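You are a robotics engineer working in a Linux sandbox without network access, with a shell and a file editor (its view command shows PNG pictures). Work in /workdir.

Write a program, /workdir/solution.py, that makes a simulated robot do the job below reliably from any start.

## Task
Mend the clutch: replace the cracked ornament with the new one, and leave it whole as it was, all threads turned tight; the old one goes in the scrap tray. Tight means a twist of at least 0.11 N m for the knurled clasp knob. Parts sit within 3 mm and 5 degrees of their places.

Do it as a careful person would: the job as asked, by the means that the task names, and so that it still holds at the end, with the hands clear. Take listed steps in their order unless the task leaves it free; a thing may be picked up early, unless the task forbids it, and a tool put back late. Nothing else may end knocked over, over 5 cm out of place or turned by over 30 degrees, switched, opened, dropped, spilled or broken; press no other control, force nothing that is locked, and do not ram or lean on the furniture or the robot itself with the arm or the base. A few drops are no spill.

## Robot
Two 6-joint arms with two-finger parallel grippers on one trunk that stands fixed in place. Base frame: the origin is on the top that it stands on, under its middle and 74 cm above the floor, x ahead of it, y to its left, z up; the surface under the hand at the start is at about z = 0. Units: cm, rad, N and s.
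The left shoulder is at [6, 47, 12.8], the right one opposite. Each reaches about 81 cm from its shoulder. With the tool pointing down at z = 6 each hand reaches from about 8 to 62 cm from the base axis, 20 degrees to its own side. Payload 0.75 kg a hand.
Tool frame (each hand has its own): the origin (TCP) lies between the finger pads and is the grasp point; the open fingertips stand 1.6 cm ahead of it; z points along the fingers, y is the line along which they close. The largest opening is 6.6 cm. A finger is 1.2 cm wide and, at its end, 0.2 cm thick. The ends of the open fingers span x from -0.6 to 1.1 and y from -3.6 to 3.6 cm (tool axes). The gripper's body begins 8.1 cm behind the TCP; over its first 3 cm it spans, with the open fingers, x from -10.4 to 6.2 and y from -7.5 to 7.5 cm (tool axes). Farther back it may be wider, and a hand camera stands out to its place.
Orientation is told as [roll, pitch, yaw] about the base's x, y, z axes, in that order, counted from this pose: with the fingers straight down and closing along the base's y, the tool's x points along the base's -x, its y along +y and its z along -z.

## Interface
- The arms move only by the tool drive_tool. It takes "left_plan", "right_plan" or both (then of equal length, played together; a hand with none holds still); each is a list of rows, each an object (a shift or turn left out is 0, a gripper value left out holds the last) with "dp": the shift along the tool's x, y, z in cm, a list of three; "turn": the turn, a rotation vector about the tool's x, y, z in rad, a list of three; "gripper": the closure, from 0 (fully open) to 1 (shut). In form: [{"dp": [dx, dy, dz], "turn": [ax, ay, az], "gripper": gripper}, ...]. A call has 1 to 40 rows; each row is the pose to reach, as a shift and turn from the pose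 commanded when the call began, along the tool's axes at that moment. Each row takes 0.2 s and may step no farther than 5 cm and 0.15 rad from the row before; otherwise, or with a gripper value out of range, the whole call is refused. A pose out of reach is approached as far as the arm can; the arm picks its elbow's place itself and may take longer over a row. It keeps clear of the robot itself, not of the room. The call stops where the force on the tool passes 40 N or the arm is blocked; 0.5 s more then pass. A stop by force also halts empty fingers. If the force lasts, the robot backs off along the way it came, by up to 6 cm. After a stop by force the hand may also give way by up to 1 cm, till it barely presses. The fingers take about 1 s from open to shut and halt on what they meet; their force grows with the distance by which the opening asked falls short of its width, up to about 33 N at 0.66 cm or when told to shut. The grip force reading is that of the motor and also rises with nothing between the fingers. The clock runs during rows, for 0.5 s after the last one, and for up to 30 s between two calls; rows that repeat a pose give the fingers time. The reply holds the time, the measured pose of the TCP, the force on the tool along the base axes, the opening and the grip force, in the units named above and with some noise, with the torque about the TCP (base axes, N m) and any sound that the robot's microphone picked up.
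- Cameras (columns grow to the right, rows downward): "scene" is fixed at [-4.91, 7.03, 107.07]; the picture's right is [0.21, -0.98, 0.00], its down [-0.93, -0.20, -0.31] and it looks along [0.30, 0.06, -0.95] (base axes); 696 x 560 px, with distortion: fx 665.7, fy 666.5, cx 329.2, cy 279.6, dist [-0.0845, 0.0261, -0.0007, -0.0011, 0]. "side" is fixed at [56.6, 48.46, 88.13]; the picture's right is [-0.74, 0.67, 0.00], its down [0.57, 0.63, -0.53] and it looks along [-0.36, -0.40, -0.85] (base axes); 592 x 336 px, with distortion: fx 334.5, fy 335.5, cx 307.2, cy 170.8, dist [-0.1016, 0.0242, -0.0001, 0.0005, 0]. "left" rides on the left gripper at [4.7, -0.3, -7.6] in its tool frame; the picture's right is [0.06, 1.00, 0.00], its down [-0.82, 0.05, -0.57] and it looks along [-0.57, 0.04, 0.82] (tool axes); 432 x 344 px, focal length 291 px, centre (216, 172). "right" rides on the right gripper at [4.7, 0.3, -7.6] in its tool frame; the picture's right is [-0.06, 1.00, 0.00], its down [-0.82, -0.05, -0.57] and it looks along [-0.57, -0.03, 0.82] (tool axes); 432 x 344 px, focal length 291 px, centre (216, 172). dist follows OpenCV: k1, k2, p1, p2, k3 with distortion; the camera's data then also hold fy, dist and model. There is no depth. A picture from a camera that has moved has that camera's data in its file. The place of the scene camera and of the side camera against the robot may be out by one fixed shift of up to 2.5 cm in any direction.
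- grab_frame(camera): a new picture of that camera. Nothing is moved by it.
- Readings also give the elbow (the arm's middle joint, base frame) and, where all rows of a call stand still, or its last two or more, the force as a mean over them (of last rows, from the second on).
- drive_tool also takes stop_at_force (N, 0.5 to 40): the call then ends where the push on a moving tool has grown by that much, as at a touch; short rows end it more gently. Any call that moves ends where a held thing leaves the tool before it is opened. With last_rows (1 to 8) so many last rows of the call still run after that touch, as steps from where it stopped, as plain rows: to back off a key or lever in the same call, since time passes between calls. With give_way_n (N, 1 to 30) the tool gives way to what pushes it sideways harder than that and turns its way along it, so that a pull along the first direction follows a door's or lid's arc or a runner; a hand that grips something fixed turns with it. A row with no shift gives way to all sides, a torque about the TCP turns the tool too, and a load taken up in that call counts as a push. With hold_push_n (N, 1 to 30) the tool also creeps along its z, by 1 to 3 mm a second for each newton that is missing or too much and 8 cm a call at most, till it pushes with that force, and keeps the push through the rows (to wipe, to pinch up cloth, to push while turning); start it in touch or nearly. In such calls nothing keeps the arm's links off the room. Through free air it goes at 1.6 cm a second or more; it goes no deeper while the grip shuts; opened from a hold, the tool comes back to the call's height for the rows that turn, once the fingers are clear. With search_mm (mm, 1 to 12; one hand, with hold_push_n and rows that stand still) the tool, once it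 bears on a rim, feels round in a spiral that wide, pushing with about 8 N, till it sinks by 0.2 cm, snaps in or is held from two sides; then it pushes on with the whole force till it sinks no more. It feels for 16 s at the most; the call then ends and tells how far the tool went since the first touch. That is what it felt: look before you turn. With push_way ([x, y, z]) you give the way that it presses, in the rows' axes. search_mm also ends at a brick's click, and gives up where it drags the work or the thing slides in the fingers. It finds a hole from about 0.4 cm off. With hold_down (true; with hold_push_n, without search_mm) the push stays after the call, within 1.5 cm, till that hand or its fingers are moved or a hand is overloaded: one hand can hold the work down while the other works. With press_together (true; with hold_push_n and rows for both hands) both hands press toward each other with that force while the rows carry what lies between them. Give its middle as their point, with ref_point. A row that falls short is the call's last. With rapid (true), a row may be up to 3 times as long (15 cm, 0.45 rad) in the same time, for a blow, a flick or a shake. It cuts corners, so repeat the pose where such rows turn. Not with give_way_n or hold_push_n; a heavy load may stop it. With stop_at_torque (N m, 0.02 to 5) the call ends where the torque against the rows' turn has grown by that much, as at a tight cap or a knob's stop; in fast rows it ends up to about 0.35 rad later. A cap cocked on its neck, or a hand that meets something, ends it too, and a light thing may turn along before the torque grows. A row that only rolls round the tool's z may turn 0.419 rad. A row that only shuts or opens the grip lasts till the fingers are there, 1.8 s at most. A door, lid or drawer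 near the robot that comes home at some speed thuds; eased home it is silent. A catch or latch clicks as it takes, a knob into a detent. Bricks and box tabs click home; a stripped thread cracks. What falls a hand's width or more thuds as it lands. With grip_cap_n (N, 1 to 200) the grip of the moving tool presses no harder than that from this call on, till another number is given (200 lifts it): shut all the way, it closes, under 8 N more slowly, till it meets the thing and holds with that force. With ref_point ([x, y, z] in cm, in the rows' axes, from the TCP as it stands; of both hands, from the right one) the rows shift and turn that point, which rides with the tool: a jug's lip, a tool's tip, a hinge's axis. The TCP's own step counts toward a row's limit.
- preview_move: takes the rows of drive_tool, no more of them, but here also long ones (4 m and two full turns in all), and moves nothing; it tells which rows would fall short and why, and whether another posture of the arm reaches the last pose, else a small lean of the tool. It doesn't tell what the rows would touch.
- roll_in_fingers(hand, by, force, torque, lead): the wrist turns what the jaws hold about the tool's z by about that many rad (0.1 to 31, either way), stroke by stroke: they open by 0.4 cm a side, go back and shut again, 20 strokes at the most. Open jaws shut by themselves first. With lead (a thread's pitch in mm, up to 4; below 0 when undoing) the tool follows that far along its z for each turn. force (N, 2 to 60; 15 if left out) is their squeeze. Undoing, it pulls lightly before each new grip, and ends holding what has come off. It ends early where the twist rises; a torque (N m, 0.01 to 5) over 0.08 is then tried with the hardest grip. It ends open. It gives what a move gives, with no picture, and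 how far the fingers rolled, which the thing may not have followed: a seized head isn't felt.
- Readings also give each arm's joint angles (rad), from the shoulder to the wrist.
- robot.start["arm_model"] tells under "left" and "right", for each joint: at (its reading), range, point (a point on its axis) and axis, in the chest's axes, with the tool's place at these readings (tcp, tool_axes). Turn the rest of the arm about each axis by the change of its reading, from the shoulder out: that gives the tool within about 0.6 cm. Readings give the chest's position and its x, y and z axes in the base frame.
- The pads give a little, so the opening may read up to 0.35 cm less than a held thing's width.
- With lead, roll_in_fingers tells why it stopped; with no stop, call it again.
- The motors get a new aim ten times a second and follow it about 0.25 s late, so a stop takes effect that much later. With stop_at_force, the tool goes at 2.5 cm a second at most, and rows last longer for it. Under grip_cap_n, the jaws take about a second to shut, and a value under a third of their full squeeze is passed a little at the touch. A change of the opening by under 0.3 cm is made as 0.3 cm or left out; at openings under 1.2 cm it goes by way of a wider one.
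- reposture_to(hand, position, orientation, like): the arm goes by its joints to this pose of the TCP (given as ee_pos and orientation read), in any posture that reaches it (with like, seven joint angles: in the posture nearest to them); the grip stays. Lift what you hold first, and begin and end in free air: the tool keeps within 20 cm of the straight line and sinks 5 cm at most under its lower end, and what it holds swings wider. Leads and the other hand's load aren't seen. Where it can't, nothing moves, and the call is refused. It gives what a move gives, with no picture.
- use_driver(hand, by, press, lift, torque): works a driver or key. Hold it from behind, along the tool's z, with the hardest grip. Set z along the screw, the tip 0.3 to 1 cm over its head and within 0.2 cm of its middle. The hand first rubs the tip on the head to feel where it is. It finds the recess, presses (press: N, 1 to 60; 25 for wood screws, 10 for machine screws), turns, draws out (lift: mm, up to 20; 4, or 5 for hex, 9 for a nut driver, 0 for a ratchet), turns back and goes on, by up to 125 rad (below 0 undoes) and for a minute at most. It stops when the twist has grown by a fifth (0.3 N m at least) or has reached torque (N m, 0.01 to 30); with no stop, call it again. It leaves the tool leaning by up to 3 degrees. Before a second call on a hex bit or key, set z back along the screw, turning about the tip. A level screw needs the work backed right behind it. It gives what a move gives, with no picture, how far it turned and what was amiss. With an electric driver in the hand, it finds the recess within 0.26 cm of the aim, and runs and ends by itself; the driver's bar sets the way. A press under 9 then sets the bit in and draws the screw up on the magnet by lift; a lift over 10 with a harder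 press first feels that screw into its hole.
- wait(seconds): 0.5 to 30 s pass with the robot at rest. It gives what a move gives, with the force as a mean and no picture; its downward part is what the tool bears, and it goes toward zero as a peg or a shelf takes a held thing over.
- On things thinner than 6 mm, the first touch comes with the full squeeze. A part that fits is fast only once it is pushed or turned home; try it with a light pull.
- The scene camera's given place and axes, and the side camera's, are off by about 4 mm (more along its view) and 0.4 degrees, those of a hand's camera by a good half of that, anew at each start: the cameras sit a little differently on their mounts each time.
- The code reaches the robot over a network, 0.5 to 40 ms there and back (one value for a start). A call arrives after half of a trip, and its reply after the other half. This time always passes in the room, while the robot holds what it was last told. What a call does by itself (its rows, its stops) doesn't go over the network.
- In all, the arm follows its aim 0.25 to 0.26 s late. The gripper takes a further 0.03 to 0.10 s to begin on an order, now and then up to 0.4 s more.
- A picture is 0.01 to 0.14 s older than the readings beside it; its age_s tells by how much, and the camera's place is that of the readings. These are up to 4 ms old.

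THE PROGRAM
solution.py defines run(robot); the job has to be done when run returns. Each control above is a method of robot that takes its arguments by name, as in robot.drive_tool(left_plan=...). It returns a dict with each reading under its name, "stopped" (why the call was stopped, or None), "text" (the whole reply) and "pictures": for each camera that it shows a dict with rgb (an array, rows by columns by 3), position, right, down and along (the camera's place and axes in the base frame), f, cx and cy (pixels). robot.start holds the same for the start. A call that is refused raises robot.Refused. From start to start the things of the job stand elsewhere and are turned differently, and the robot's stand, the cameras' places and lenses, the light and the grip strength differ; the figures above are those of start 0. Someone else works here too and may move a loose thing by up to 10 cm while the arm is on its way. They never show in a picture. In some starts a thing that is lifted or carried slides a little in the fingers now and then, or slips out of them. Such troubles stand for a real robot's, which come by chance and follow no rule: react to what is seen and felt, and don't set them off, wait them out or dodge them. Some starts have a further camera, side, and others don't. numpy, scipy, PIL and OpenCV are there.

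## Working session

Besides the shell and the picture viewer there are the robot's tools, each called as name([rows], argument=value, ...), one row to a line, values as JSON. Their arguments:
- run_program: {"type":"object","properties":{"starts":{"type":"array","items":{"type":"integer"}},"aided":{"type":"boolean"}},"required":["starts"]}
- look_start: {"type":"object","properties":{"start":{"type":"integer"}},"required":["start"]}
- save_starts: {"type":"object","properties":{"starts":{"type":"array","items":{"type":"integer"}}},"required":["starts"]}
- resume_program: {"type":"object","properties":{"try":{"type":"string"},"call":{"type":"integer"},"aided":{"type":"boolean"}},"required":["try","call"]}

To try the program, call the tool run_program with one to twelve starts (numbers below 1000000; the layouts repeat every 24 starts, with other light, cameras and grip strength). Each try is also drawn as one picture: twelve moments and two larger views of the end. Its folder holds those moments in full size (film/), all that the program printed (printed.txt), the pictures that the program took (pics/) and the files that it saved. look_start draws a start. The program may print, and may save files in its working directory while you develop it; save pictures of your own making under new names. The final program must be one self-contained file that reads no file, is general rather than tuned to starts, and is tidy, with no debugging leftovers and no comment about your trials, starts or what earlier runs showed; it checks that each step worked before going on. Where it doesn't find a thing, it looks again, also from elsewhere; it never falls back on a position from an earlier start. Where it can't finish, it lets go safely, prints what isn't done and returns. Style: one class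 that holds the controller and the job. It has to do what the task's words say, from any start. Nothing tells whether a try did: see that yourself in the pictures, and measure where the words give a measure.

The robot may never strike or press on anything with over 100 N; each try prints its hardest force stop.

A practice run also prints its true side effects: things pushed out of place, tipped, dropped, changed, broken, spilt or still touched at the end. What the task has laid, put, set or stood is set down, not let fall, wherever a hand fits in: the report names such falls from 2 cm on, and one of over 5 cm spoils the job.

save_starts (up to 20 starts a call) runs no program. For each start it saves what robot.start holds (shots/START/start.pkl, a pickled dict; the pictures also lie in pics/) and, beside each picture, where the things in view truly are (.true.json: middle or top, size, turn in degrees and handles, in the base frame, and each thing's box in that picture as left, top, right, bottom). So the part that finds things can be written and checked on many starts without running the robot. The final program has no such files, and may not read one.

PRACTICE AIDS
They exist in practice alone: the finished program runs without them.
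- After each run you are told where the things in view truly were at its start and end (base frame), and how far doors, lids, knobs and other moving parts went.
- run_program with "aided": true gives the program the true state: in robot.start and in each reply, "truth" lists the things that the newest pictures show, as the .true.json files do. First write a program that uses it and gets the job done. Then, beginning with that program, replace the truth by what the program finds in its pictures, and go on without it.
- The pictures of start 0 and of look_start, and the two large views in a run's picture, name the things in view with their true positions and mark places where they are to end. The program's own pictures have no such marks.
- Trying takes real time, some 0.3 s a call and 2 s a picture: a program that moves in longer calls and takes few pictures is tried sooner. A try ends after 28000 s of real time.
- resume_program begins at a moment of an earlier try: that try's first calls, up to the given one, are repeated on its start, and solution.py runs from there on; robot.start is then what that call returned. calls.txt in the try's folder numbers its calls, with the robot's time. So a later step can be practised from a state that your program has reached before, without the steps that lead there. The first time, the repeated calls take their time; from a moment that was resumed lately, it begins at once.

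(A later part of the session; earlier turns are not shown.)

```bash
cd /workdir && sed -n 520,1400p src/main.py
```

```text
            arm.command = path[first:first + 20][-1]
            rows = [{'dp': frame[:3, 3].tolist(), 'turn': turn_of(frame).tolist()} for frame in frames]
            if not self.drive(arm, rows + rows[-1:] * (len(rows) > 2)):
                raise RuntimeError(f'the {arm.name} arm was stopped: {self.reading["stopped"]}')

    def move(self, arm, goal, step=3.0):
        """Go to true joint angles, allowing for the sag that was last met."""
        self.follow(arm, goal - arm.offsets + arm.lag, step)

    def shift(self, arm, rise):
        """Move the commanded pose truly up or down."""
        angles = self.angles(arm) + arm.offsets
        self.follow(arm, arm.command + inverse(arm, raised(self.tool(arm), rise), angles) - angles, 1.0)

    def settle(self, arm, target, tolerance=0.18):
        """Go to a nearby pose, and work off what sag and friction leave of the way."""
        goal = inverse(arm, target, self.angles(arm) + arm.offsets)
        self.move(arm, goal, 1.5)
        stuck = np.zeros(6, bool)
        for _ in range(8):
            miss = inv(target) @ self.tool(arm)
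            if norm(miss[:3, 3]) < tolerance and norm(turn_of(miss)[:2]) < tolerance / 15:
                return
            before = self.angles(arm)
            error = goal - arm.offsets - before
            arm.lag = np.clip(arm.lag + error + stuck * np.clip(error, -0.003, 0.003), -0.08, 0.08)
            self.move(arm, goal)
            stuck = abs(self.angles(arm) - before) < 0.001
        if norm((self.tool(arm) - target)[:3, 3]) > 1:
            raise RuntimeError(f'the {arm.name} arm does not get to its place')

    def steer(self, arm, point, target, rise=0.0):
        """Move up or down a little, and a point of the tool toward the z axis of `target`.

        Only the waist and the wrist steer: they have the least friction, and the other joints
        stay ready to go on as they came.
        """
        fine, before = [0, 4], self.angles(arm)
        frame, axes, points = chain(arm, before + arm.offsets)
        slope = np.cross(axes[fine], apply(frame, point) - points[fine]) @ target[:3, :2]
        error = -solve(slope.T, apply(inv(target) @ frame, point)[:2])
        change = inverse(arm, raised(frame, rise), before + arm.offsets) - before - arm.offsets
        change[fine] += 0.8 * error + arm.stuck * np.clip(error / 2, -0.002, 0.002)
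        self.follow(arm, arm.command + change)
        arm.stuck = abs(self.angles(arm) - before)[fine] < 0.001

    def centre(self, arm, point, target, tolerance):
        """Bring a point of the tool onto the z axis of `target`."""
        for count in range(12):
            if norm(apply(inv(target) @ self.tool(arm), point)[:2]) < tolerance * (1 + count / 10):
                break
            self.steer(arm, point, target)

    def slide(self, arm, point, target, height, tolerance=0.12, step=0.3):
        """Run a point of the tool along the z axis of `target` up or down to a height above it.

        Ends early where it comes to bear on something; tells whether it got to the height.
        """
        def level():
            return apply(inv(target) @ self.tool(arm), point)[2]

        way = np.sign(height - level())
        pressed, slack = 0.0, 1.6
        while way * (height - level()) > 0.06:
            if pressed >= slack:
                self.shift(arm, -way * pressed)
                return False
            before = level()
            stride = min(step, max(way * (height - before), 0.12))
            if pressed > 0.25 and slack < 1:
                self.shift(arm, way * stride)
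            else:
                self.steer(arm, point, target, way * stride)
            gone = way * (level() - before)
            if gone > 0.5 * stride:
                pressed, slack = 0.0, 0.55 if way < 0 else slack
                self.centre(arm, point, target, tolerance)
            else:
                pressed += stride - gone
        return True

    def roll(self, arm, angle, step=0.4, **options):
        """Roll the last joint to an angle, a lower one to tighten. Tells whether it got there."""
        turn = arm.command[5] - angle
        count = int(abs(turn) / step) + 1
        arm.command = np.r_[arm.command[:5], angle]
        return self.drive(arm, [{'turn': [0, 0, turn * row / count]} for row in range(1, count + 1)], **options)

    def open_to(self, arm, width):
        arm.part = None
        self.drive(arm, [{'gripper': max(0.0, 1 - width / FULL_OPENING)}])

    def grasp(self, arm, part, frame):
        """Shut the fingers on a part that has this pose."""
        arm.held = arm.gripped = inv(self.tool(arm)) @ frame
        self.drive(arm, [{'gripper': 1.0}])
        if not self.holds(arm, part):
            raise RuntimeError(f'the fingers did not get hold of the {part.name}')
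        arm.part = part

    # Planning

    def clearance(self, arm, angles):
        """The least distance of the hand and the forearm from what stands on the table."""
        frame, _, joints = chain(arm, angles)
        hand = apply(frame, self.hand_points)
        points = np.vstack([hand, np.linspace(joints[2], joints[4], 12)])
        gaps = [norm(points[:, :2], axis=1) - np.where(points[:, 2] < 9, 5.5, 2.5)]
        if self.table:
            gaps.append(np.maximum(self.look_up(self.table.from_paper, points), points[:, 2] - 27))
        if self.clutch is not None:
            gaps += [box_distance(points, raised(self.clutch, -6), (8.5, 2.4, 5.5)) + 0.5,
                     box_distance(points, raised(self.clutch, -10), (10.5, 4.5, 2)),
                     box_distance(points, raised(self.clutch, 1), (1, 1, 2)) + 1.5]
        if self.tray is not None:
            walls = abs(box_distance(points, self.tray, (*TRAY_HALF, 50)))
            gaps.append(np.maximum(walls, points[:, 2] - arm.floor - TRAY_RIM + 0.5))
        return (np.min(gaps, axis=0) - np.where(np.arange(len(points)) < len(hand), 0, 3.5)).min()

    def look_up(self, layer, points):
        return sample(layer, (points[:, :2] - self.table.points[0, 0, :2]) / self.table.cell)

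    def choose_yaw(self, arm, point, lean, held, rise=0.0, wish=None):
        """The merit and yaw of the best way to have `held` at `point` and `rise` above it."""
        best = (-np.inf, None)
        for turn in np.arange(-2.4, 2.5, 0.3):
            yaw = bearing(arm, point) + turn
            frame = hand_pose(point, yaw, lean, held)
            high = posture(arm, raised(frame, rise))
            low = posture(arm, frame) if rise and high is not None else high
            gap = -np.inf if low is None else self.clearance(arm, low)
            if gap > 0.2:
                merit = (min(gap, 2.0) + 2 * min(high[2] - 0.75, 0) - abs(lean) - 0.15 * abs(turn)
                         + (wish(yaw) if wish else 0))
                best = max(best, (merit, yaw), key=lambda choice: choice[0])
        return best

    def broadside(self, yaw):
        """A wish for the camera to face the clutch's long side, where it sees the most."""
        return -abs(self.clutch[:2, 0] @ (np.cos(yaw), np.sin(yaw)))

    def plan(self, part, places, arms, leans=LEANS):
        """The arm, the lean of its tool and a yaw for each place that suit the part best, or None."""
        best, highest = None, -np.inf
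        for arm, lean in product(arms, leans):
            merits, yaws = zip(*(self.choose_yaw(arm, place, lean, part.grip, 4.5,
                                                 self.broadside if place[2] > PLATE_HEIGHT else None)
                                 for place in places))
            merit = min(merits) + 0.1 * sum(merits)
            if merit > highest:
                best, highest = SimpleNamespace(arm=arm, lean=lean, yaws=yaws), merit
        return best

    def grip_pose(self, arm, part, point, lean, held=None):
        """A good tool pose for having a part at a point."""
        plan = self.plan(part, [point], [arm], [lean])
        if not plan:
            raise RuntimeError(f'the {arm.name} hand has no room for the {part.name} there')
        return hand_pose(point, plan.yaws[0], lean, part.grip if held is None else held)

    def nearest(self, point):
        return min(self.arms, key=lambda arm: norm((point - arm.points[0])[:2]))

    def aloft(self, arm, angles):
        """The posture above this one from which the hand passes over everything."""
        frame = forward(arm, angles)
        frame = raised(frame, max(arm.floor + TRAVEL_HEIGHT - frame[2, 3], 0))
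        heading = bearing(arm, frame[:3, 3])
        for lean in np.arange(0, 0.7, 0.1):
            target = frame.copy()
            target[:3, :3] = (pose(turn=(lean * np.sin(heading), -lean * np.cos(heading), 0)) @ frame)[:3, :3]
            high = inverse(arm, target, angles)
            if high[2] > 0.3 and abs(forward(arm, high) - target).max() < 0.01:
                return high
        raise RuntimeError(f'the {arm.name} arm cannot rise here')

    def travel(self, arm, target):
        """Go up, over and down to a pose, by way of open ground where the straight line is tight."""
        goal, here = posture(arm, target), self.angles(arm) + arm.offsets
        if goal is None:
            raise RuntimeError(f'the {arm.name} arm does not reach that far')
        up, over = self.aloft(arm, here), self.aloft(arm, goal)
        routes = [[goal]] * bool(norm((target - self.tool(arm))[:2, 3]) < 4) + [[up, over, goal]]
        for share in (0.5, 0.8):
            point = (forward(arm, up) * (1 - share) + forward(arm, over) * share)[:3, 3]
            between = posture(arm, hand_pose((22, *point[1:]), bearing(arm, point), 0.3))
            routes += [[up, between, over, goal]] if between is not None else []

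        def gap(route):
            legs = zip([here] + route, route)
            return round(min(1.5, *(self.clearance(arm, angles) for leg in legs for angles in line(arm, *leg, 2))), 1)

        for angles in max(routes, key=gap):
            if abs(angles - here).max() > 0.01:
                self.move(arm, angles)
                here = angles

    def park(self, *arms):
        for arm in arms:
            if abs(self.angles(arm) + arm.offsets - arm.home).max() > 0.15:
                self.travel(arm, forward(arm, arm.home))

    def use(self, arm):
        """Clear the way for an arm, and calibrate it when it is first needed."""
        self.park(*(other for other in self.arms if other is not arm))
        if arm.clutch is None and self.clutch is not None:
            self.calibrate(arm)

    def face(self, arm, point, distance, turn=0.0):
        """Point the hand's camera at a point, from about `turn` off the arm's own direction."""
        held, heading = apply(arm.mount, (0, -0.08 * distance, distance)), bearing(arm, point) + turn
        choices = [(*self.choose_yaw(arm, point, lean, held, wish=lambda yaw: -0.6 * abs(yaw - heading)), lean)
                   for lean in (0, 0.2, 0.4)]
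        _, yaw, lean = max(choices, key=lambda choice: choice[0])
        if yaw is None:
            raise RuntimeError(f'the {arm.name} hand cannot look there')
        self.travel(arm, hand_pose(point, yaw, lean, held))

    # Seeing from afar

    def fixed_view(self, camera, height):
        """A fresh map of the work area at a height, from a fixed camera."""
        picture = self.grab(camera)
        return overhead(picture, pose(self.skew) @ camera_pose(picture), (25, 0, height), 48, 0.15)

    def hand_view(self, arm, point, height):
        """A fresh map round a point at a height, from a hand's camera."""
        return overhead(self.grab(arm.name), self.tool(arm) @ arm.mount, (*point[:2], arm.floor + height), 26, 0.15)

    def views(self, height, near):
        """One map after another: from the fixed cameras, then from the hands, near a point first."""
        self.park(*self.arms)
        for camera in self.cameras:
            yield self.fixed_view(camera, height)
        lookouts = np.array(list(product((8, 22, 38), (-27, -9, 9, 27), [height])))
        for point in sorted(lookouts, key=lambda point: norm((point - near)[:2])):
            arm = next((arm for arm in self.arms if arm.part), self.nearest(point))
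            self.use(arm)
            try:
                self.face(arm, point, 30)
            except RuntimeError:
                continue
            yield self.hand_view(arm, point, height)

    def search(self, name, height, near, detect):
        """What `detect` first makes out on one map after another."""
        for view in self.views(height, (20, 0, 0) if near is None else near):
            found = detect(view)
            if found is not None:
                return found
        raise RuntimeError(f'the {name} is not to be seen')

    def find(self, part):
        """Look for a part on the table, and note its place."""
        def detect(view):
            away = [point for point in patches(view, part) if not self.behind_clutch(view, point)]
            return away[0] if away else None

        part.place = self.search(part.name, HALF_HEIGHT, part.place, detect)

    def behind_clutch(self, view, point):
        """Whether what shows at this point of a map is something on the clutch."""
        return hidden(point[None], view.eye, self.clutch[:3, 3], (9, 9, 0.1) * abs(self.clutch[:3, 0]) + 3)[0]

    def find_tray(self):
        self.tray = self.search('tray', TRAY_RIM / 2, None if self.tray is None else self.tray[:3, 3], tray_on)

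    def watch_tray(self, arm):
        """Look at the tray from close by, wherever it has been moved; returns the map."""
        for _ in range(3):
            self.use(arm)
            self.face(arm, self.tray[:3, 3], 26)
            view = self.hand_view(arm, self.tray[:3, 3], TRAY_RIM / 2)
            expected, seen = self.tray, tray_on(view)
            if seen is None:
                self.find_tray()
            else:
                self.tray = seen
                if norm((seen - expected)[:2, 3]) < 4:
                    return view
        raise RuntimeError('the tray does not keep still')

    def map_table(self):
        """Map the bare table and the things of paper that stand on it."""
        self.park(*self.arms)
        table = self.fixed_view('scene', 0)
        paper = cv2.morphologyEx(coloured(table, 'paper'), cv2.MORPH_OPEN, disc(table, 1.0))
        bare = cv2.morphologyEx(coloured(table, 'wood'), cv2.MORPH_CLOSE, disc(table, 0.3))
        table.from_paper = cv2.distanceTransform(1 - paper, cv2.DIST_L2, 3) * table.cell
        table.room = cv2.distanceTransform(bare, cv2.DIST_L2, 3) * table.cell
        self.table = table

    def free_spot(self, arm, part, lean):
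        """A roomy place on the bare table, near the clutch, for a part to wait."""
        points = self.table.points[::14, ::14].reshape(-1, 3) + (0, 0, arm.floor + HALF_HEIGHT)
        room = self.look_up(self.table.room, points)
        for other in (self.knob, self.old, self.new):
            if other is not part and other.place is not None:
< truncated lines 299-447 >
...))

    def pick_up(self, arm, part, lean):
        """Take a part off the table and lift it a little."""
        self.use(arm)
        self.open_to(arm, FULL_OPENING)
        self.face(arm, part.place * (1, 1, 0) + (0, 0, arm.floor + HALF_HEIGHT), 20)
        seen = self.spot(arm, part)
        for _ in range(3):
            if not seen:
                raise RuntimeError(f'the {part.name} is not where it was')
            expected = part.place
            target = self.grip_pose(arm, part, expected, lean)
            self.travel(arm, raised(target, 3))
            self.settle(arm, raised(target, 3), 0.3)
            seen = self.spot(arm, part)
            if seen and norm(part.place - expected) < 0.8:
                break
        else:
            raise RuntimeError(f'the {part.name} does not keep still')
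        self.settle(arm, pose(part.place - expected) @ raised(target, 1))
        self.slide(arm, part.grip, pose(part.place), 0, 0.12, 0.4)
        self.grasp(arm, part, pose(part.place))
        self.shift(arm, 3)
        if not self.watch_held(arm, self.grab(arm.name)):
            raise RuntimeError(f'the {part.name} does not sit well in the fingers')

    def hover(self, arm, point, lean):
        """Bring the held part to just above a point."""
        target = raised(self.grip_pose(arm, arm.part, point, lean, arm.held[:3, 3]), 3.5)
        self.travel(arm, target)
        self.settle(arm, target, 0.4)

    def put_down(self, arm, point):
        """Lower the held part till it stands at the point below it, let go and rise."""
        part = arm.part
        self.slide(arm, arm.held[:3, 3], pose(point), -1.5, 0.4, 0.4)
        part.place = (self.tool(arm) @ arm.held)[:3, 3]
        self.open_to(arm, part.width + 1.6)
        self.shift(arm, 5)

    def set_aside(self, arm):
        """Stand the held part on a free place of the table."""
        lean = np.arctan2(-arm.gripped[0, 2], -arm.gripped[2, 2]) * -1
        point = self.free_spot(arm, arm.part, lean)
        self.hover(arm, point, lean)
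        self.put_down(arm, point)

    def fetch(self, part, goal, arms, leans=LEANS):
        """Pick a part off the table in a way that suits a goal, if need be by way of a free place."""
        for _ in range(2):
            plan = self.plan(part, [part.place, goal], arms, leans)
            first = plan or self.plan(part, [part.place], self.arms)
            if not first:
                break
            self.pick_up(first.arm, part, first.lean)
            if plan:
                return plan
            self.set_aside(first.arm)
        raise RuntimeError(f'no arm can take the {part.name} there')

    def reach_stud(self, arm, part, lean, height=0.0):
        """Put the open fingers round a part that sits on the stud."""
        self.open_to(arm, FULL_OPENING)
        origin = self.seat(arm, part, height)
        target = self.grip_pose(arm, part, origin[:3, 3], lean)
        self.travel(arm, raised(target, 3))
        for rise, touched in ((1.2, True), (None, False)):
            if not self.watch_clutch(arm, touched=touched):
                raise RuntimeError('the clutch is not made out from close by')
            if rise:
                self.settle(arm, pose((self.seat(arm, part, height) - origin)[:3, 3]) @ raised(target, rise))
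        if not self.slide(arm, part.grip, self.seat(arm, part, height), 0):
            raise RuntimeError(f'the fingers do not get round the {part.name}')

    def lift_off(self, arm):
        """Draw the held part off the stud; tells whether it came, without the clutch."""
        middle, resting = arm.held[:3, 3], arm.clutch
        start = self.foot(arm)[2] + HALF_HEIGHT
        self.slide(arm, middle, resting, start + 0.7, 0.15)
        self.watch_both(arm, True)
        if (arm.clutch - resting)[2, 3] > 0.4:
            self.slide(arm, middle, resting, start, 0.2)
            return False
        if not self.slide(arm, middle, arm.clutch, STUD_LENGTH + HALF_HEIGHT + 0.9, 0.15):
            raise RuntimeError(f'the {arm.part.name} sticks on the stud')
        return True

    def offer(self, arm, yaw, lean):
        """Lower the held part onto the stud till it rests there."""
        part = arm.part

        def target(rise):
            middle = self.seat(arm, part, STUD_LENGTH + HALF_HEIGHT - part.seat + rise)[:3, 3]
            frame = hand_pose(middle, yaw, lean, arm.held[:3, 3])
            held = inv(arm.clutch) @ frame @ arm.held
            askew = np.cross(held[:3, 2], (0, 0, 1))
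            if part is self.new:
                askew[2] = -np.angle(complex(*held[:2, 0]) ** 12) / 12
            return pose(middle, arm.clutch[:3, :3] @ askew) @ pose(-middle) @ frame

        def look(touched=False):
            if not self.watch_both(arm, touched):
                raise RuntimeError(f'the {part.name} and the stud are not made out')
            if (inv(arm.gripped) @ arm.held)[2, 2] < np.cos(0.3):
                raise RuntimeError(f'the {part.name} has swivelled in the fingers')
            return apply(arm.held, (0, 0, -HALF_HEIGHT))

        self.travel(arm, target(2))
        for _ in range(4):
            look(True)
            self.settle(arm, target(1.5))
            self.slide(arm, look(), arm.clutch, STUD_LENGTH + 0.35)
            foot = look()
            self.centre(arm, foot, arm.clutch, 0.06)
            self.slide(arm, foot, arm.clutch, STUD_LENGTH - 0.5, 0.1, 0.18)
            foot = look(True)
            if self.caught(arm):
                self.slide(arm, foot, arm.clutch, -0.5, 0.15)
                return
            self.slide(arm, foot, arm.clutch, STUD_LENGTH + 1, 1.0, 0.4)
        raise RuntimeError(f'the {part.name} does not go onto the stud')

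    def caught(self, arm):
        """Whether the stud has entered the part that was lowered onto it.

        The knob's distance from the camera is uncertain, but the height at which it rests is not.
        """
        foot = self.foot(arm)
        if arm.part is self.new:
            return foot[2] < STUD_LENGTH - 0.25 and norm(foot[:2]) < 0.3
        ray = (inv(arm.clutch) @ self.tool(arm) @ (arm.held - arm.mount))[:3, 3]
        if norm((foot + ray * (self.knob.seat + THREAD_LENGTH - HALF_HEIGHT - foot[2]) / ray[2])[:2]) < 0.22:
            return True
        arm.gripped = pose((arm.held - arm.mount)[:3, 3] * (STUD_LENGTH - foot[2]) / ray[2]) @ arm.held
        return False

    # Turning the knob

    def regrip(self, arm, angle, offset=0.1):
        """Open, roll the wrist to an angle and grip the knob again, `offset` off the tool's axis."""
        grip = (offset, 0, self.knob.grip[2])
        seat = self.seat(arm, self.knob, np.clip(self.undone / THREAD_ANGLE, 0, 1) * THREAD_LENGTH)
        self.open_to(arm, self.knob.width + 1.6)
        self.roll(arm, angle)
        if abs(apply(inv(seat) @ self.tool(arm), grip)[2]) > 0.25:
            self.slide(arm, grip, seat, 0, 0.2)
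        self.centre(arm, grip, seat, 0.11)
        self.grasp(arm, self.knob, seat)

    def stroke(self, arm, angle, step=0.4, **options):
        """Turn the gripped knob by rolling the wrist to an angle; tells whether it got there."""
        before = self.angles(arm)[5]
        free = self.roll(arm, angle, step, **options)
        self.undone += self.angles(arm)[5] - before
        return free

    def tighten(self, arm):
        """Turn the knob on by small steps; returns the twist that it took, less the wrist's own."""
        self.open_to(arm, self.knob.width + 1.6)
        self.roll(arm, 1.0)
        drag = np.mean([self.roll(arm, 0.95 - 0.05 * count) * self.twist(arm) for count in range(6)])
        self.regrip(arm, arm.command[5], 0.3)
        twists = [0.0]
        for _ in range(16):
            self.stroke(arm, arm.command[5] - 0.05)
            twists.append(self.twist(arm) - drag)
            borne = np.convolve(twists, (0.5, 0.5)).max()
            if borne > AMPLY_TIGHT or twists[-1] < borne - 0.1:
                break
        return borne

    # The job

    def survey(self):
        self.map_table()
        seen = self.clutch = self.search('clutch', PLATE_HEIGHT + TOP, None, clutch_on)
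        arm = self.nearest(self.clutch[:3, 3])
        self.find_tray()
        self.use(arm)
        self.skew = np.clip((arm.clutch - seen)[:3, 3] * (1, 1, 0), -3, 3)
        self.tray = pose(self.skew) @ self.tray
        self.table.points += self.skew

    def take_knob_off(self, again):
        knob, arm = self.knob, self.nearest(self.clutch[:3, 3])
        self.use(arm)
        if again and self.undone > THREAD_ANGLE and self.height_on_stud(arm, knob) is None:
            return
        self.reach_stud(arm, knob, 0, min(self.undone / THREAD_ANGLE, 1) * THREAD_LENGTH)
        if self.undone < 0.5:
            self.regrip(arm, arm.command[5] - 0.3, 0.3)
            self.stroke(arm, arm.command[5] + 0.6, 0.1)
        for extra in (1.5, 10, 20, 35):
            while not arm.part or self.undone < THREAD_ANGLE + extra:
                self.regrip(arm, -WRIST_ROLL)
                self.stroke(arm, WRIST_ROLL)
            if self.lift_off(arm):
                self.set_aside(arm)
                return
        raise RuntimeError('the knob does not come off')

    def scrap_old_ornament(self, again):
        old, arm = self.old, self.nearest(self.clutch[:3, 3])
        self.use(arm)
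        if again and old.place is not None and self.height_on_stud(arm, old) is None:
            self.find_tray()
            self.find(old)
            if self.in_tray(old.place):
                return
            plan = self.fetch(old, self.tray[:3, 3] + (0, 0, HALF_HEIGHT), self.arms)
        else:
            plan = self.take_old_ornament_off()
        arm = plan.arm
        for _ in range(3):
            self.watch_tray(arm)
            point = self.tray[:3, 3] + (0, 0, HALF_HEIGHT)
            self.hover(arm, point, plan.lean)
            view = self.hand_view(arm, point, TRAY_FLOOR)
            below = norm((view.points - point)[..., :2], axis=-1) < 4
            if coloured(view, 'wood')[below].sum() < 0.15 * coloured(view, 'red')[below].sum():
                break
        self.put_down(arm, point)
        if not any(self.in_tray(point) for point in patches(self.watch_tray(arm), old)):
            raise RuntimeError('the cracked ornament is not seen in the tray')

    def in_tray(self, point):
        return box_distance(point, self.tray, (*TRAY_HALF, 50)) < -1

    def take_old_ornament_off(self):
        """Get the cracked ornament into a hand that can take it to the tray; returns the plan."""
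        old = self.old
        start, goal = apply(self.clutch, (0, 0, old.seat)), self.tray[:3, 3] + (0, 0, HALF_HEIGHT)
        plan = self.plan(old, [start, goal], self.arms)
        first = plan or self.plan(old, [start], self.arms)
        if not first:
            raise RuntimeError('no arm can take the cracked ornament')
        self.use(first.arm)
        self.reach_stud(first.arm, old, first.lean)
        self.grasp(first.arm, old, self.seat(first.arm, old))
        if not self.lift_off(first.arm):
            raise RuntimeError('the cracked ornament sticks on the stud')
        if plan:
            return plan
        self.set_aside(first.arm)
        return self.fetch(old, goal, self.arms)

    def fit_new_ornament(self, again):
        new, arm = self.new, self.nearest(self.clutch[:3, 3])
        if again and new.place is not None:
            self.use(arm)
            if self.height_on_stud(arm, new) is not None:
                return
        self.find(new)
        plan = self.fetch(new, apply(self.clutch, (0, 0, new.seat)), self.arms)
        arm = plan.arm
        self.offer(arm, plan.yaws[1], plan.lean)
        self.open_to(arm, new.width + 1.6)
        self.shift(arm, 4)
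        height = self.height_on_stud(arm, new)
        if height is None or height > 0.4:
            raise RuntimeError('the new ornament is not seen on its seat')

    def put_knob_on(self, again):
        knob, arm = self.knob, self.nearest(self.clutch[:3, 3])
        self.use(arm)
        height = self.height_on_stud(arm, knob) if again else None
        if height is None:
            if again or knob.place is None:
                self.find(knob)
            plan = self.fetch(knob, apply(self.clutch, (0, 0, knob.seat)), [arm], [0])
            self.offer(arm, plan.yaws[1], 0)
            self.undone = THREAD_ANGLE
        else:
            self.reach_stud(arm, knob, 0, height)
            self.regrip(arm, 1.0)
            self.undone = max(min(self.undone, THREAD_ANGLE), 0)
        self.shift(arm, -0.25)
        free = self.stroke(arm, max(arm.command[5] - 1.6, -WRIST_ROLL), 0.1, stop_at_torque=0.1)
        while free or self.tighten(arm) < TIGHT:
            if self.undone < -0.4 * THREAD_ANGLE:
                self.undone = THREAD_ANGLE
                raise RuntimeError('the knob does not turn tight')
            self.regrip(arm, WRIST_ROLL)
            step = 0.4 if self.undone > 2 * WRIST_ROLL + 3 else 0.14
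            free = self.stroke(arm, -WRIST_ROLL, step, stop_at_torque=0.1)
        self.open_to(arm, FULL_OPENING)
        self.shift(arm, 4)
        height = self.height_on_stud(arm, knob)
        if self.undone > 2 * np.pi and (height is None or height > 0.25):
            self.take_knob_off(False)
            raise RuntimeError('the knob jammed on its thread')

    def let_go(self):
        """Get both hands empty and clear of the work without dropping anything."""
        for arm in self.arms:
            try:
                if arm.part:
                    foot = self.foot(arm)
                    if norm(foot[:2]) > 0.4 or foot[2] > STUD_LENGTH - 0.05:
                        self.set_aside(arm)
            except RuntimeError as trouble:
                print(f'{trouble}.')
            try:
                if arm.part:
                    self.put_down(arm, (self.tool(arm) @ arm.held)[:3, 3] * (1, 1, 0))
                self.open_to(arm, FULL_OPENING)
                self.park(arm)
            except RuntimeError as trouble:
                print(f'{trouble}.')

    def mend(self):
        steps = [('find the clutch and the tray', lambda again: self.survey()),
                 ('take the knob off', self.take_knob_off),
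                 ('put the cracked ornament in the tray', self.scrap_old_ornament),
                 ('fit the new ornament', self.fit_new_ornament),
                 ('screw the knob on tight', self.put_knob_on)]
        failures = 0
        while steps and failures < 6:
            try:
                steps[0][1](failures > 0)
                steps, failures = steps[1:], 0
            except RuntimeError as trouble:
                print(f'Could not {steps[0][0]}: {trouble}.')
                failures += 1
                self.let_go()
        self.let_go()
        print('Not done: ' + '; '.join(name for name, _ in steps) + '.' if steps else 'The clutch is mended.')


def run(robot):
    ClutchMender(robot).mend()
```

```bash
cd /workdir && cat src/debug.py src/mk.sh src/e0.py; cat dev/t_survey.py dev/common.py dev/lg.py; ls runs shots
```

```text
# ================================================================ development wrapper
import pickle, sys, time, traceback
np.set_printoptions(precision=2, suppress=True, linewidth=200)
class Spy:
    def __init__(s, robot): s.r = robot; s.start = robot.start; s.Refused = robot.Refused; s.log = [('start', {}, robot.start)]; s.truth = {}; s.note(robot.start); s.t = 0
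    def note(s, rep):
        for t in rep.get('truth', []):
            if 'centre' in t: s.truth[t['name']] = t
        s.t = rep.get('time', getattr(s, 't', 0))
    def __getattr__(s, name):
        def call(**k):
            rep = getattr(s.r, name)(**k); s.log.append((name, k, rep)); s.note(rep)
            if rep.get('stopped') or any('reach' in key for key in rep): print('      !!', len(s.log) - 1, name, rep.get('stopped'), [key for key in rep if 'reach' in key])
            return rep
        return call
def brief(v):
    if isinstance(v, SimpleNamespace):
        if hasattr(v, 'name'): return v.name
        return '{' + ' '.join(f'{k}={brief(x)}' for k, x in vars(v).items() if k not in ('covariance', 'tints', 'points', 'x')) + '}'
    if isinstance(v, np.ndarray): return f'T{v[:3, 3]}z{np.degrees(v[:2, 2]).round(1)}' if v.shape == (4, 4) else str(v) if v.size < 8 else '..'
    if isinstance(v, dict): return '..'
    if isinstance(v, (list, tuple)): return '[' + ','.join(brief(x) for x in v) + ']'
    if isinstance(v, (float, np.floating)): return f'{v:.2f}'
    return '..' if callable(v) else str(v)
FITS = []
_fit = fit_edges; _fs = fit_stones
def fit_edges(*a, **k):
    f = _fit(*a, **k); FITS.append(f); return f
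def fit_stones(*a, **k):
    f = _fs(*a, **k); FITS[:] = [f]; return f
QUIET = set('angles tool opening grab holds drive follow move shift clearance look_up choose_yaw broadside aloft seat make_arm fit_clutch adopt fit_part view steer open_to twist'.split())
depth = [0]; SNAPS = {}
def trace(name, fn):
    def w(self, *a, **k):
        n = len(self.robot.log); depth[0] += 1; del FITS[:]; out = 'RAISED'
        arm = a[0] if a and hasattr(a[0], 'mount') else None
        if name.startswith(('watch', 'spot', 'first')) and arm is not None: self.robot.log.append(('state', {'name': name}, {'state': pickle.dumps(arm), 'args': brief(a[1:])})); self.robot.extra = getattr(self.robot, '__dict__').get('extra', 0) + 1
        n -= self.robot.__dict__.get('extra', 0) - (1 if name.startswith(('watch', 'spot', 'first')) and arm is not None else 0)
        if depth[0] <= 4 and n - 1 not in SNAPS: SNAPS[n - 1] = pickle.dumps({k: v for k, v in vars(self).items() if k not in ('robot', 'table')} | {'reading': {k: v for k, v in self.reading.items() if k != 'pictures'}})
        try:
            out = fn(self, *a, **k); return out
        finally:
            depth[0] -= 1; s = ''; r = self.reading; T = self.robot.truth
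            if name.startswith(('watch', 'spot', 'first', 'stand')) and FITS:
                f = max(FITS, key=lambda f: f.hits); s += f' hits {f.hits:.0f} share {f.share:.2f}'
            if name in ('watch_clutch', 'first_sight') and arm.clutch is not None: s += f' clutch {brief(arm.clutch)} sd {np.sqrt(np.diag(arm.doubt))[12:15]}'
            if name == 'calibrate': s += f' dq {np.degrees(arm.offsets)} floor {arm.floor:.2f}'
            if name in ('watch_held', 'watch_clutch', 'slide', 'spin', 'grasp', 'centre') and arm.part and arm.clutch is not None:
                rel = inv(arm.clutch) @ self.tool(arm) @ arm.held
                if name == 'watch_held': s += f' held {brief(arm.held)}'
                tn = {'knob': 'knurled clasp knob', 'new ornament': 'ornament'}.get(arm.part.name, arm.part.name)
                if norm(rel[:2, 3]) < 3:
                    s += f' rel {(self.tool(arm) @ arm.held - arm.clutch)[:3, 3]} tilt {np.degrees(np.arccos(min(rel[2, 2], 1))):.1f}'
                    if tn in T and 'box clutch' in T and 'truth' in r: s += f' TRUE {np.array(T[tn]["centre"]) - T["box clutch"]["centre"] - (0, 0, 4.1)} tilt {T[tn]["tilt"]} yaw {T[tn]["yaw"]} cl {T["box clutch"]["centre"]} {T["box clutch"]["tilt"]}'
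                elif tn in T and 'truth' in r: s += f' TRUE {T[tn]["centre"]} tilt {T[tn]["tilt"]}'
            if name in ('spin', 'grasp'): s += f' open {self.opening(arm)} F {r[arm.name + "_contact_force"]} M {r[arm.name + "_moment"]}'
            if name == 'settle': s += f' miss {(self.tool(arm) - a[1])[:3, 3]} {np.degrees(turn_of(inv(a[1]) @ self.tool(arm)))}'
            m = len(self.robot.log) - self.robot.__dict__.get('extra', 0)
            if out == 'RAISED' if isinstance(out, str) else name != 'centre' or sys._getframe(1).f_code.co_name != 'slide': print(f'{"  " * depth[0]}[{n}-{m - 1} t{self.robot.t:.0f}] {name}({",".join(brief(x) for x in a)}) -> {brief(out)}{s}')
    return w
for _n, _f in list(vars(ClutchMender).items()):
    if callable(_f) and not _n.startswith('_') and _n not in QUIET: setattr(ClutchMender, _n, trace(_n, _f))
def run(robot):
    spy = Spy(robot); t = time.time(); job = None
    try:
        if 'RESUME' in globals():
            job = ClutchMender.__new__(ClutchMender); job.robot = spy; vars(job).update(pickle.load(open(f'/workdir/runs/{RESUME[0]}/job.pkl', 'rb')))
            if len(RESUME) > 1: vars(job).update(pickle.loads(pickle.load(open(f'/workdir/runs/{RESUME[0]}/snaps.pkl', 'rb'))[RESUME[1]]))
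        else: job = ClutchMender(spy)
        (experiment if 'experiment' in globals() else ClutchMender.mend)(job)
    except Exception: traceback.print_exc(); print(traceback.format_exc())
    print('real', round(time.time() - t), 'cpu', round(time.process_time()), 'sim', spy.t)
    pickle.dump(SNAPS, open('snaps.pkl', 'wb')); pickle.dump(spy.log, open('log.pkl', 'wb'))
    if job: pickle.dump({k: v for k, v in vars(job).items() if k != 'robot'}, open('job.pkl', 'wb'))
#!/bin/bash
# usage: mk.sh [experiment file]
cd /workdir/src; cat main.py debug.py $1 > ../solution.py; python3 -m py_compile ../solution.py && echo built
def show(job,arm,tag):
    r=job.reading; T=job.robot.truth; k=T.get('knurled clasp knob',{}); o=T.get('ornament',{}); c=T.get('box clutch',{}); n=arm.name
    print(tag,'j6 %.3f lag %.1f'%(job.angles(arm)[5],1000*(job.angles(arm)[5]-arm.command[5])),'tw %.3f'%(job.tool(arm)[:3,2]@r[n+'_moment']),'F',r[n+'_contact_force'],'open',r[n+'_opening'],r[n+'_grasp_force'],'knob',k.get('centre'),k.get('yaw'),k.get('tilt'),'orn',o.get('yaw'),'cl',c.get('centre'),c.get('yaw'),c.get('tilt'),'tool',(job.tool(arm)-arm.clutch)[:3,3],r.get('stopped'),[(k,v) for k,v in r.items() if 'sound' in k or 'hear' in k])
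import sys,time; sys.path.insert(0,'/workdir/src')
from common import *
from main import *
np.set_printoptions(precision=2,suppress=True,linewidth=180)
class Fake:
    def __init__(s,st): s.start=st
    def grab_frame(s,camera): return {'pictures':{camera:s.start['pictures'][camera]}}
ims=[]
for i in [int(a) for a in sys.argv[1:]] or range(24):
    s,T=load(i); j=ClutchMender(Fake(s)); t=time.time()
    try:
        S=j.survey()
    except RuntimeError as e: print(i,e); continue
    c=np.array(T['box clutch']['centre']) if 'box clutch' in T else np.array([11,10,8.])
    print(i,{k:((v[:2,3]-c[:2]).round(1).tolist(),round(np.degrees(np.arctan2(v[1,0],v[0,0])))) for k,v in S.items()},end=' ')
    for k,v in S.items(): j.cameras[k]=(c-v[:3,3])*(1,1,0)
    j.clutch[:2,3]=c[:2]
    tr=j.find_tray(j.view('scene',1.5)); print('tray',None if tr is None else tr[:2,3]-T.get('scrap tray',{'centre':[0,0]})['centre'][:2],end=' ')
    try: o=j.find(j.new); print('orn',o-T['ornament']['centre'],end=' ')
    except RuntimeError as e: print(e,end=' ')
    arm=min(j.arms,key=lambda arm: norm((j.clutch[:3,3]-arm.points[0])[:2]))
    print('spot',arm.name,j.free_spot(arm),round(time.time()-t,1))
    if tr is not None:
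        p=j.plan(j.old,[apply(j.clutch,(0,0,1)),apply(tr,(0,0,1))],j.arms); print('    old',p.arm.name,p.lean,np.array(p.yaws),round(p.merit,2),end=' ')
    p=j.plan(j.new,[np.array(T['ornament']['centre']),apply(j.clutch,(0,0,1))],j.arms); print('new',p.arm.name,p.lean,np.array(p.yaws),round(p.merit,2),round(time.time()-t,1))
import pickle, json, glob, numpy as np, cv2
def load(i):
    s=pickle.load(open(f'/workdir/shots/{i}/start.pkl','rb'))
    T={}
    for f in glob.glob(f'/workdir/shots/{i}/pics/*.true.json'):
        for t in json.load(open(f))['things']:
            if 'centre' in t: T[t['name']]=t
    return s,T
def save(p,rgb): cv2.imwrite(p,cv2.cvtColor(np.ascontiguousarray(rgb),cv2.COLOR_RGB2BGR))
def grid(ims,n):
    h=max(i.shape[0] for i in ims); w=max(i.shape[1] for i in ims)
    rows=(len(ims)+n-1)//n
    o=np.zeros((rows*h,n*w,3),np.uint8)
    for k,i in enumerate(ims):
        o[k//n*h:k//n*h+i.shape[0],k%n*w:k%n*w+i.shape[1]]=i
    return o
def proj(p,X):
    X=np.atleast_2d(X)-p['position']
    x=X@p['right']; y=X@p['down']; z=X@p['along']
    x=x/z;y=y/z
    if 'dist' in p:
        k1,k2,p1,p2,k3=p['dist']; r2=x*x+y*y; g=1+k1*r2+k2*r2*r2+k3*r2**3
        x,y=x*g+2*p1*x*y+p2*(r2+2*x*x), y*g+p1*(r2+2*y*y)+2*p2*x*y
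    return np.c_[p['cx']+p['f']*x,p['cy']+p.get('fy',p['f'])*y]
def crop(im,c,r,s):
    im=cv2.copyMakeBorder(im,300,300,300,300,0)
    u,v=int(round(c[0]))+300,int(round(c[1]))+300
    u=np.clip(u,r,im.shape[1]-r);v=np.clip(v,r,im.shape[0]-r)
    return cv2.resize(im[v-r:v+r,u-r:u+r],None,fx=s,fy=s,interpolation=cv2.INTER_CUBIC)
def rlog(d): return pickle.load(open(glob.glob(f'/workdir/runs/{d}*/log.pkl')[0],'rb'))
def pics(L,cam=None):
    return [(t,c,p) for t,r in L for c,p in r.get('pictures',{}).items() if cam is None or c in cam]
import sys; sys.path.insert(0,'/workdir/src')
from common import *
import main as M
from main import *
np.set_printoptions(precision=3,suppress=True,linewidth=180)
TN={'knob': 'knurled clasp knob', 'new ornament': 'ornament','cracked ornament':'cracked ornament'}
def frames(run):
    """pictures with the readings before them and the arm state after them"""
    L=rlog(run); out=[]; last=None; n=-1; T={}
    for i,(name,k,r) in enumerate(L):
        if name=='state': continue
        n+=1
        for t in r.get('truth',[]):
            if 'centre' in t: T[t['name']]=t
        if 'left_ee_pos' in r: last=r
        if name=='grab_frame':
            cam=k['camera']; st=None
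            if cam in ('left','right'):
                c=[j for j in range(len(L)) if L[j][0]=='state' and pickle.loads(L[j][2]['state']).name==cam]
                nxt=next((j for j in range(i+1,len(L)) if L[j][0]=='drive_tool'),len(L))
                a=[j for j in c if j>nxt]; b=[j for j in c if j<nxt]
                st=(pickle.loads(L[b[-1]][2]['state']) if b else None,pickle.loads(L[a[0]][2]['state']) if a else None)
            out.append(SimpleNamespace(n=n,cam=cam,p=r['pictures'][cam],read=last,T=dict(T),before=st and st[0],after=st and st[1]))
    return L[0][2],out
class Fake:
    def __init__(s,st): s.start=st
def over(p,pts,c=None,r=90,s=4,col=(255,0,0),gamma=1):
    u=project(p,pts); c=np.round(u.mean(0) if c is None else c).astype(int)
    im=crop((255*(p['rgb']/255.)**gamma).astype(np.uint8),c,r,s)
    for q in (u-c+r+.5)*s-.5: cv2.circle(im,tuple(np.round(q).astype(int)),1,col,-1)
    return im
runs:
003_start0
004_start0
005_start0
006_start0
007_start0
008_start0
008_start10
008_start16
008_start21
009_start0
010_start0
011_start0
012_start0
013_start0
014_start0
015_start0

shots:
0
1
10
11
12
13
14
15
16
17
18
19
2
20
21
22
23
24
25
26
27
28
29
3
30
31
32
33
34
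35
36
37
38
39
4
5
6
7
8
9
```

```bash
cd /workdir && sed -n 812,972p src/main.py
```

```text
    def free_spot(self, arm, part, lean):
        """A roomy place on the bare table, near the clutch, for a part to wait."""
        points = self.table.points[::14, ::14].reshape(-1, 3) + (0, 0, arm.floor + HALF_HEIGHT)
        room = self.look_up(self.table.room, points)
        for other in (self.knob, self.old, self.new):
            if other is not part and other.place is not None:
                room = np.minimum(room, norm((points - other.place)[:, :2], axis=1) - 2)
        room = np.minimum(room, box_distance(points, self.tray, (*TRAY_HALF, 50)))
        reach = norm((points - self.nearest(self.clutch[:3, 3]).points[0])[:, :2], axis=1)
        merits = (np.minimum(room, 7) - 0.15 * norm((points - self.clutch[:3, 3])[:, :2], axis=1)
                  - 0.3 * np.maximum(abs(reach - 36) - 10, 0))
        for point in points[np.argsort(-merits)[:200]]:
            if self.choose_yaw(arm, point, lean, part.grip, 4.5)[0] > 1.4 - abs(lean):
                return point
        raise RuntimeError('there is no free place on the table')

    # Seeing from close by

    def calibrate(self, arm):
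        """Find the camera's place on the hand, the joints' offsets and the clutch's place."""
        self.open_to(arm, FULL_OPENING)
        picture = self.grab(arm.name)
        fingers = fit_edges(picture, -channels(picture).max(0) / 8, finger_edges,
                            lambda x: inv(nudged(arm.mount, x)), spread((0.15, 0.15, 0.3), 0.004), (16, 8, 4, 2, 2))
        mount_doubt = spread((0.15, 0.15, 0.3), 0.004)
        if fingers.share > 0.6:
            arm.mount, mount_doubt = nudged(arm.mount, fingers.x), fingers.covariance + spread(0.03, 0.001)
        prior = block_diag(spread(0.012, 0.05), mount_doubt, spread((3, 3, 0.5), (0.003, 0.003, 0.2)))
        good = 0
        for turn, distance in ((0, 24), (1.0, 19), (-1.0, 19), (0.5, 27), (-0.5, 22), (1.5, 22)):
            self.face(arm, self.clutch[:3, 3], distance, turn)
            good += self.watch_clutch(arm) if good else self.first_sight(arm, prior)
            if good == 3:
                arm.floor = arm.clutch[2, 3] - PLATE_HEIGHT
                return
        arm.clutch = None
        raise RuntimeError(f'the {arm.name} camera does not make out the clutch')

    def fit_clutch(self, arm, picture, clutch, prior, widths, start=None):
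        """Fit changes of the joint offsets, the camera's place and the clutch's pose to a picture."""
        red, green, blue = channels(picture)
        dark = cv2.dilate((np.max([red, green, blue], axis=0) < 70).astype(np.uint8), np.ones((7, 7)))
        angles = self.angles(arm) + arm.offsets

        def usable(points, pixels):
            clear = sample(dark, pixels) == 0
            if arm.part:
                middle = apply(inv(arm.mount), arm.held[:3, 3])
                clear &= ~hidden(points, np.zeros(3), middle, arm.part.width / 2 + 0.3)
            return clear

        def place(x):
            return inv(forward(arm, angles + x[:6]) @ nudged(arm.mount, x[6:12])) @ nudged(clutch, x[12:])

        return fit_edges(picture, (blue - green) / 8, clutch_edges, place, prior, widths, start, usable)

    def adopt(self, arm, clutch, fit):
        """Take over a fit of the clutch if it is a good one, and tell whether it was."""
        if fit.share < 0.6 or fit.hits < 35:
            return False
        arm.offsets = arm.offsets + fit.x[:6]
        arm.mount = nudged(arm.mount, fit.x[6:12])
        arm.clutch = self.clutch = nudged(clutch, fit.x[12:])
        arm.doubt = fit.covariance
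        return True

    def first_sight(self, arm, prior):
        """Make out the clutch with an arm whose wrist may still be off by several degrees."""
        picture, tries = self.grab(arm.name), []
        for roll, pitch, flip in product((0, -0.06, 0.06), (0, -0.06, 0.06), (0, np.pi)):
            offsets, clutch = np.array([0, 0, 0, roll, pitch, 0]), self.clutch @ pose(turn=(0, 0, flip))
            camera = forward(arm, self.angles(arm) + arm.offsets + offsets) @ arm.mount
            view = overhead(picture, camera, apply(clutch, (0, 0, TOP)), 18, 0.15)
            yaws = np.arctan2(clutch[1, 0], clutch[0, 0]) + np.linspace(-0.2, 0.2, 11)
            change = inv(clutch) @ clutch_on(view, yaws, -np.inf)
            start = np.r_[offsets, np.zeros(6), change[:3, 3], turn_of(change)]
            tries.append((clutch, self.fit_clutch(arm, picture, clutch, prior, (8, 5, 3, 2, 2), start)))
        return self.adopt(arm, *max(tries, key=lambda entry: entry[1].hits * entry[1].share))

    def watch_clutch(self, arm, picture=None, touched=False):
        """Bring the clutch's pose up to date; it has some play in its holder."""
        picture = picture or self.grab(arm.name)
        play = spread(0.25, 0.015) if touched else spread(0.04, 0.002)
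        prior = arm.doubt + block_diag(np.zeros((12, 12)), play)
        fits = [self.fit_clutch(arm, picture, arm.clutch, prior, widths)
                for widths in ((4, 3, 2, 2), (12, 8, 5, 3, 2, 2), (24, 16, 8, 5, 3, 2, 2))]
        return self.adopt(arm, arm.clutch, max(fits, key=lambda fit: fit.hits))

    def fit_part(self, arm, picture, part, guess, prior):
        """A part's pose in the tool frame, starting from a guess at it, or None."""
        red, green, blue = channels(picture)
        image = 40 * (red - blue) / (red + blue + 30) if part is self.knob else ((green + blue) / 2 - red) / 6

        def usable(points, _pixels):
            return abs(apply(arm.mount, points)[:, 1]) < (self.opening(arm) / 2 - 0.05 if arm.part else np.inf)

        def place(x):
            return inv(arm.mount) @ nudged(guess, x)

        fits = [fit_edges(picture, image, lambda eye: part_edges(part, eye), place, prior, widths, usable=usable)
                for widths in ((5, 3, 2, 2), (16, 10, 6, 4, 2, 2), (30, 20, 10, 6, 4, 2, 2))]
        fit = max(fits, key=lambda fit: fit.hits)
        if part is not self.new:
            return nudged(guess, fit.x) if fit.share > 0.45 and fit.hits > 25 else None
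        ray = guess[:3, :3].T @ (guess - arm.mount)[:3, 3] / 10
        starts = [np.r_[fit.x[:3] + depth * ray, turn_of(pose(turn=tilt * guess[1, :3]) @ pose(turn=(0, 0, spin)))]
                  for depth in (-0.3, 0, 0.3) for spin in np.arange(-0.5, 0.5, 1 / 16) * STONE_STEP
                  for tilt in (np.arange(-0.6, 0.65, 0.1) if arm.part else [0])]
        fit = fit_stones(picture, image, place, prior + spread(0, (0, 0, 1)), starts)
        return nudged(guess, fit.x) if fit.share > 0.55 and fit.hits > 10 else None

    def watch_held(self, arm, picture):
        """Measure anew how the part sits in the fingers; the ornaments swivel between them."""
        if arm.part is self.new:
            held = self.fit_part(arm, picture, arm.part, arm.held, spread(0.3, 0.2))
        else:
            held = self.fit_part(arm, picture, arm.part, arm.gripped, spread(0.2, 0.01))
        if held is not None:
            arm.held = held
        return held is not None

    def watch_both(self, arm, touched=False):
        """Measure the held part and the clutch in one picture; tells whether both were made out."""
        picture = self.grab(arm.name)
        return self.watch_held(arm, picture) & self.watch_clutch(arm, picture, touched)

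    def spot(self, arm, part):
        """Note where a part stands on the table by the hand's camera; tells whether it was seen."""
        picture, tool = self.grab(arm.name), self.tool(arm)
        view = overhead(picture, tool @ arm.mount, (*part.place[:2], arm.floor + HALF_HEIGHT), 14, 0.08)
        for point in sorted(patches(view, part), key=lambda point: norm(point - part.place)):
            found = self.fit_part(arm, picture, part, inv(tool) @ pose(point), spread((0.4, 0.4, 0.25), 0.002))
            if found is not None:
                part.place = (tool @ found)[:3, 3]
                return True
        return False

    def height_on_stud(self, arm, part):
        """How high above its seat a part sits on the stud, or None if it is not seen there."""
        for turn in (0, 0.8):
            self.face(arm, self.seat(arm, part)[:3, 3], 15, turn)
            picture = self.grab(arm.name)
            if self.watch_clutch(arm, picture, True):
                guess = inv(self.tool(arm)) @ self.seat(arm, part, 0.2)
                found = self.fit_part(arm, picture, part, guess, spread((0.05, 0.05, 0.3), 0.01))
                miss = (np.inf,) * 3 if found is None else (inv(guess) @ found)[:3, 3]
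                if norm(miss[:2]) < 0.5:
                    return miss[2] + 0.2
        return None

    # Handling

    def seat(self, arm, part, height=0.0):
        """The pose of a part on the stud, `height` above its seat."""
        return arm.clutch @ pose((0, 0, part.seat + height))

    def pick_up(self, arm, part, lean):
        """Take a part off the table and lift it a little."""
        self.use(arm)
        self.open_to(arm, FULL_OPENING)
        self.face(arm, part.place * (1, 1, 0) + (0, 0, arm.floor + HALF_HEIGHT), 20)
```

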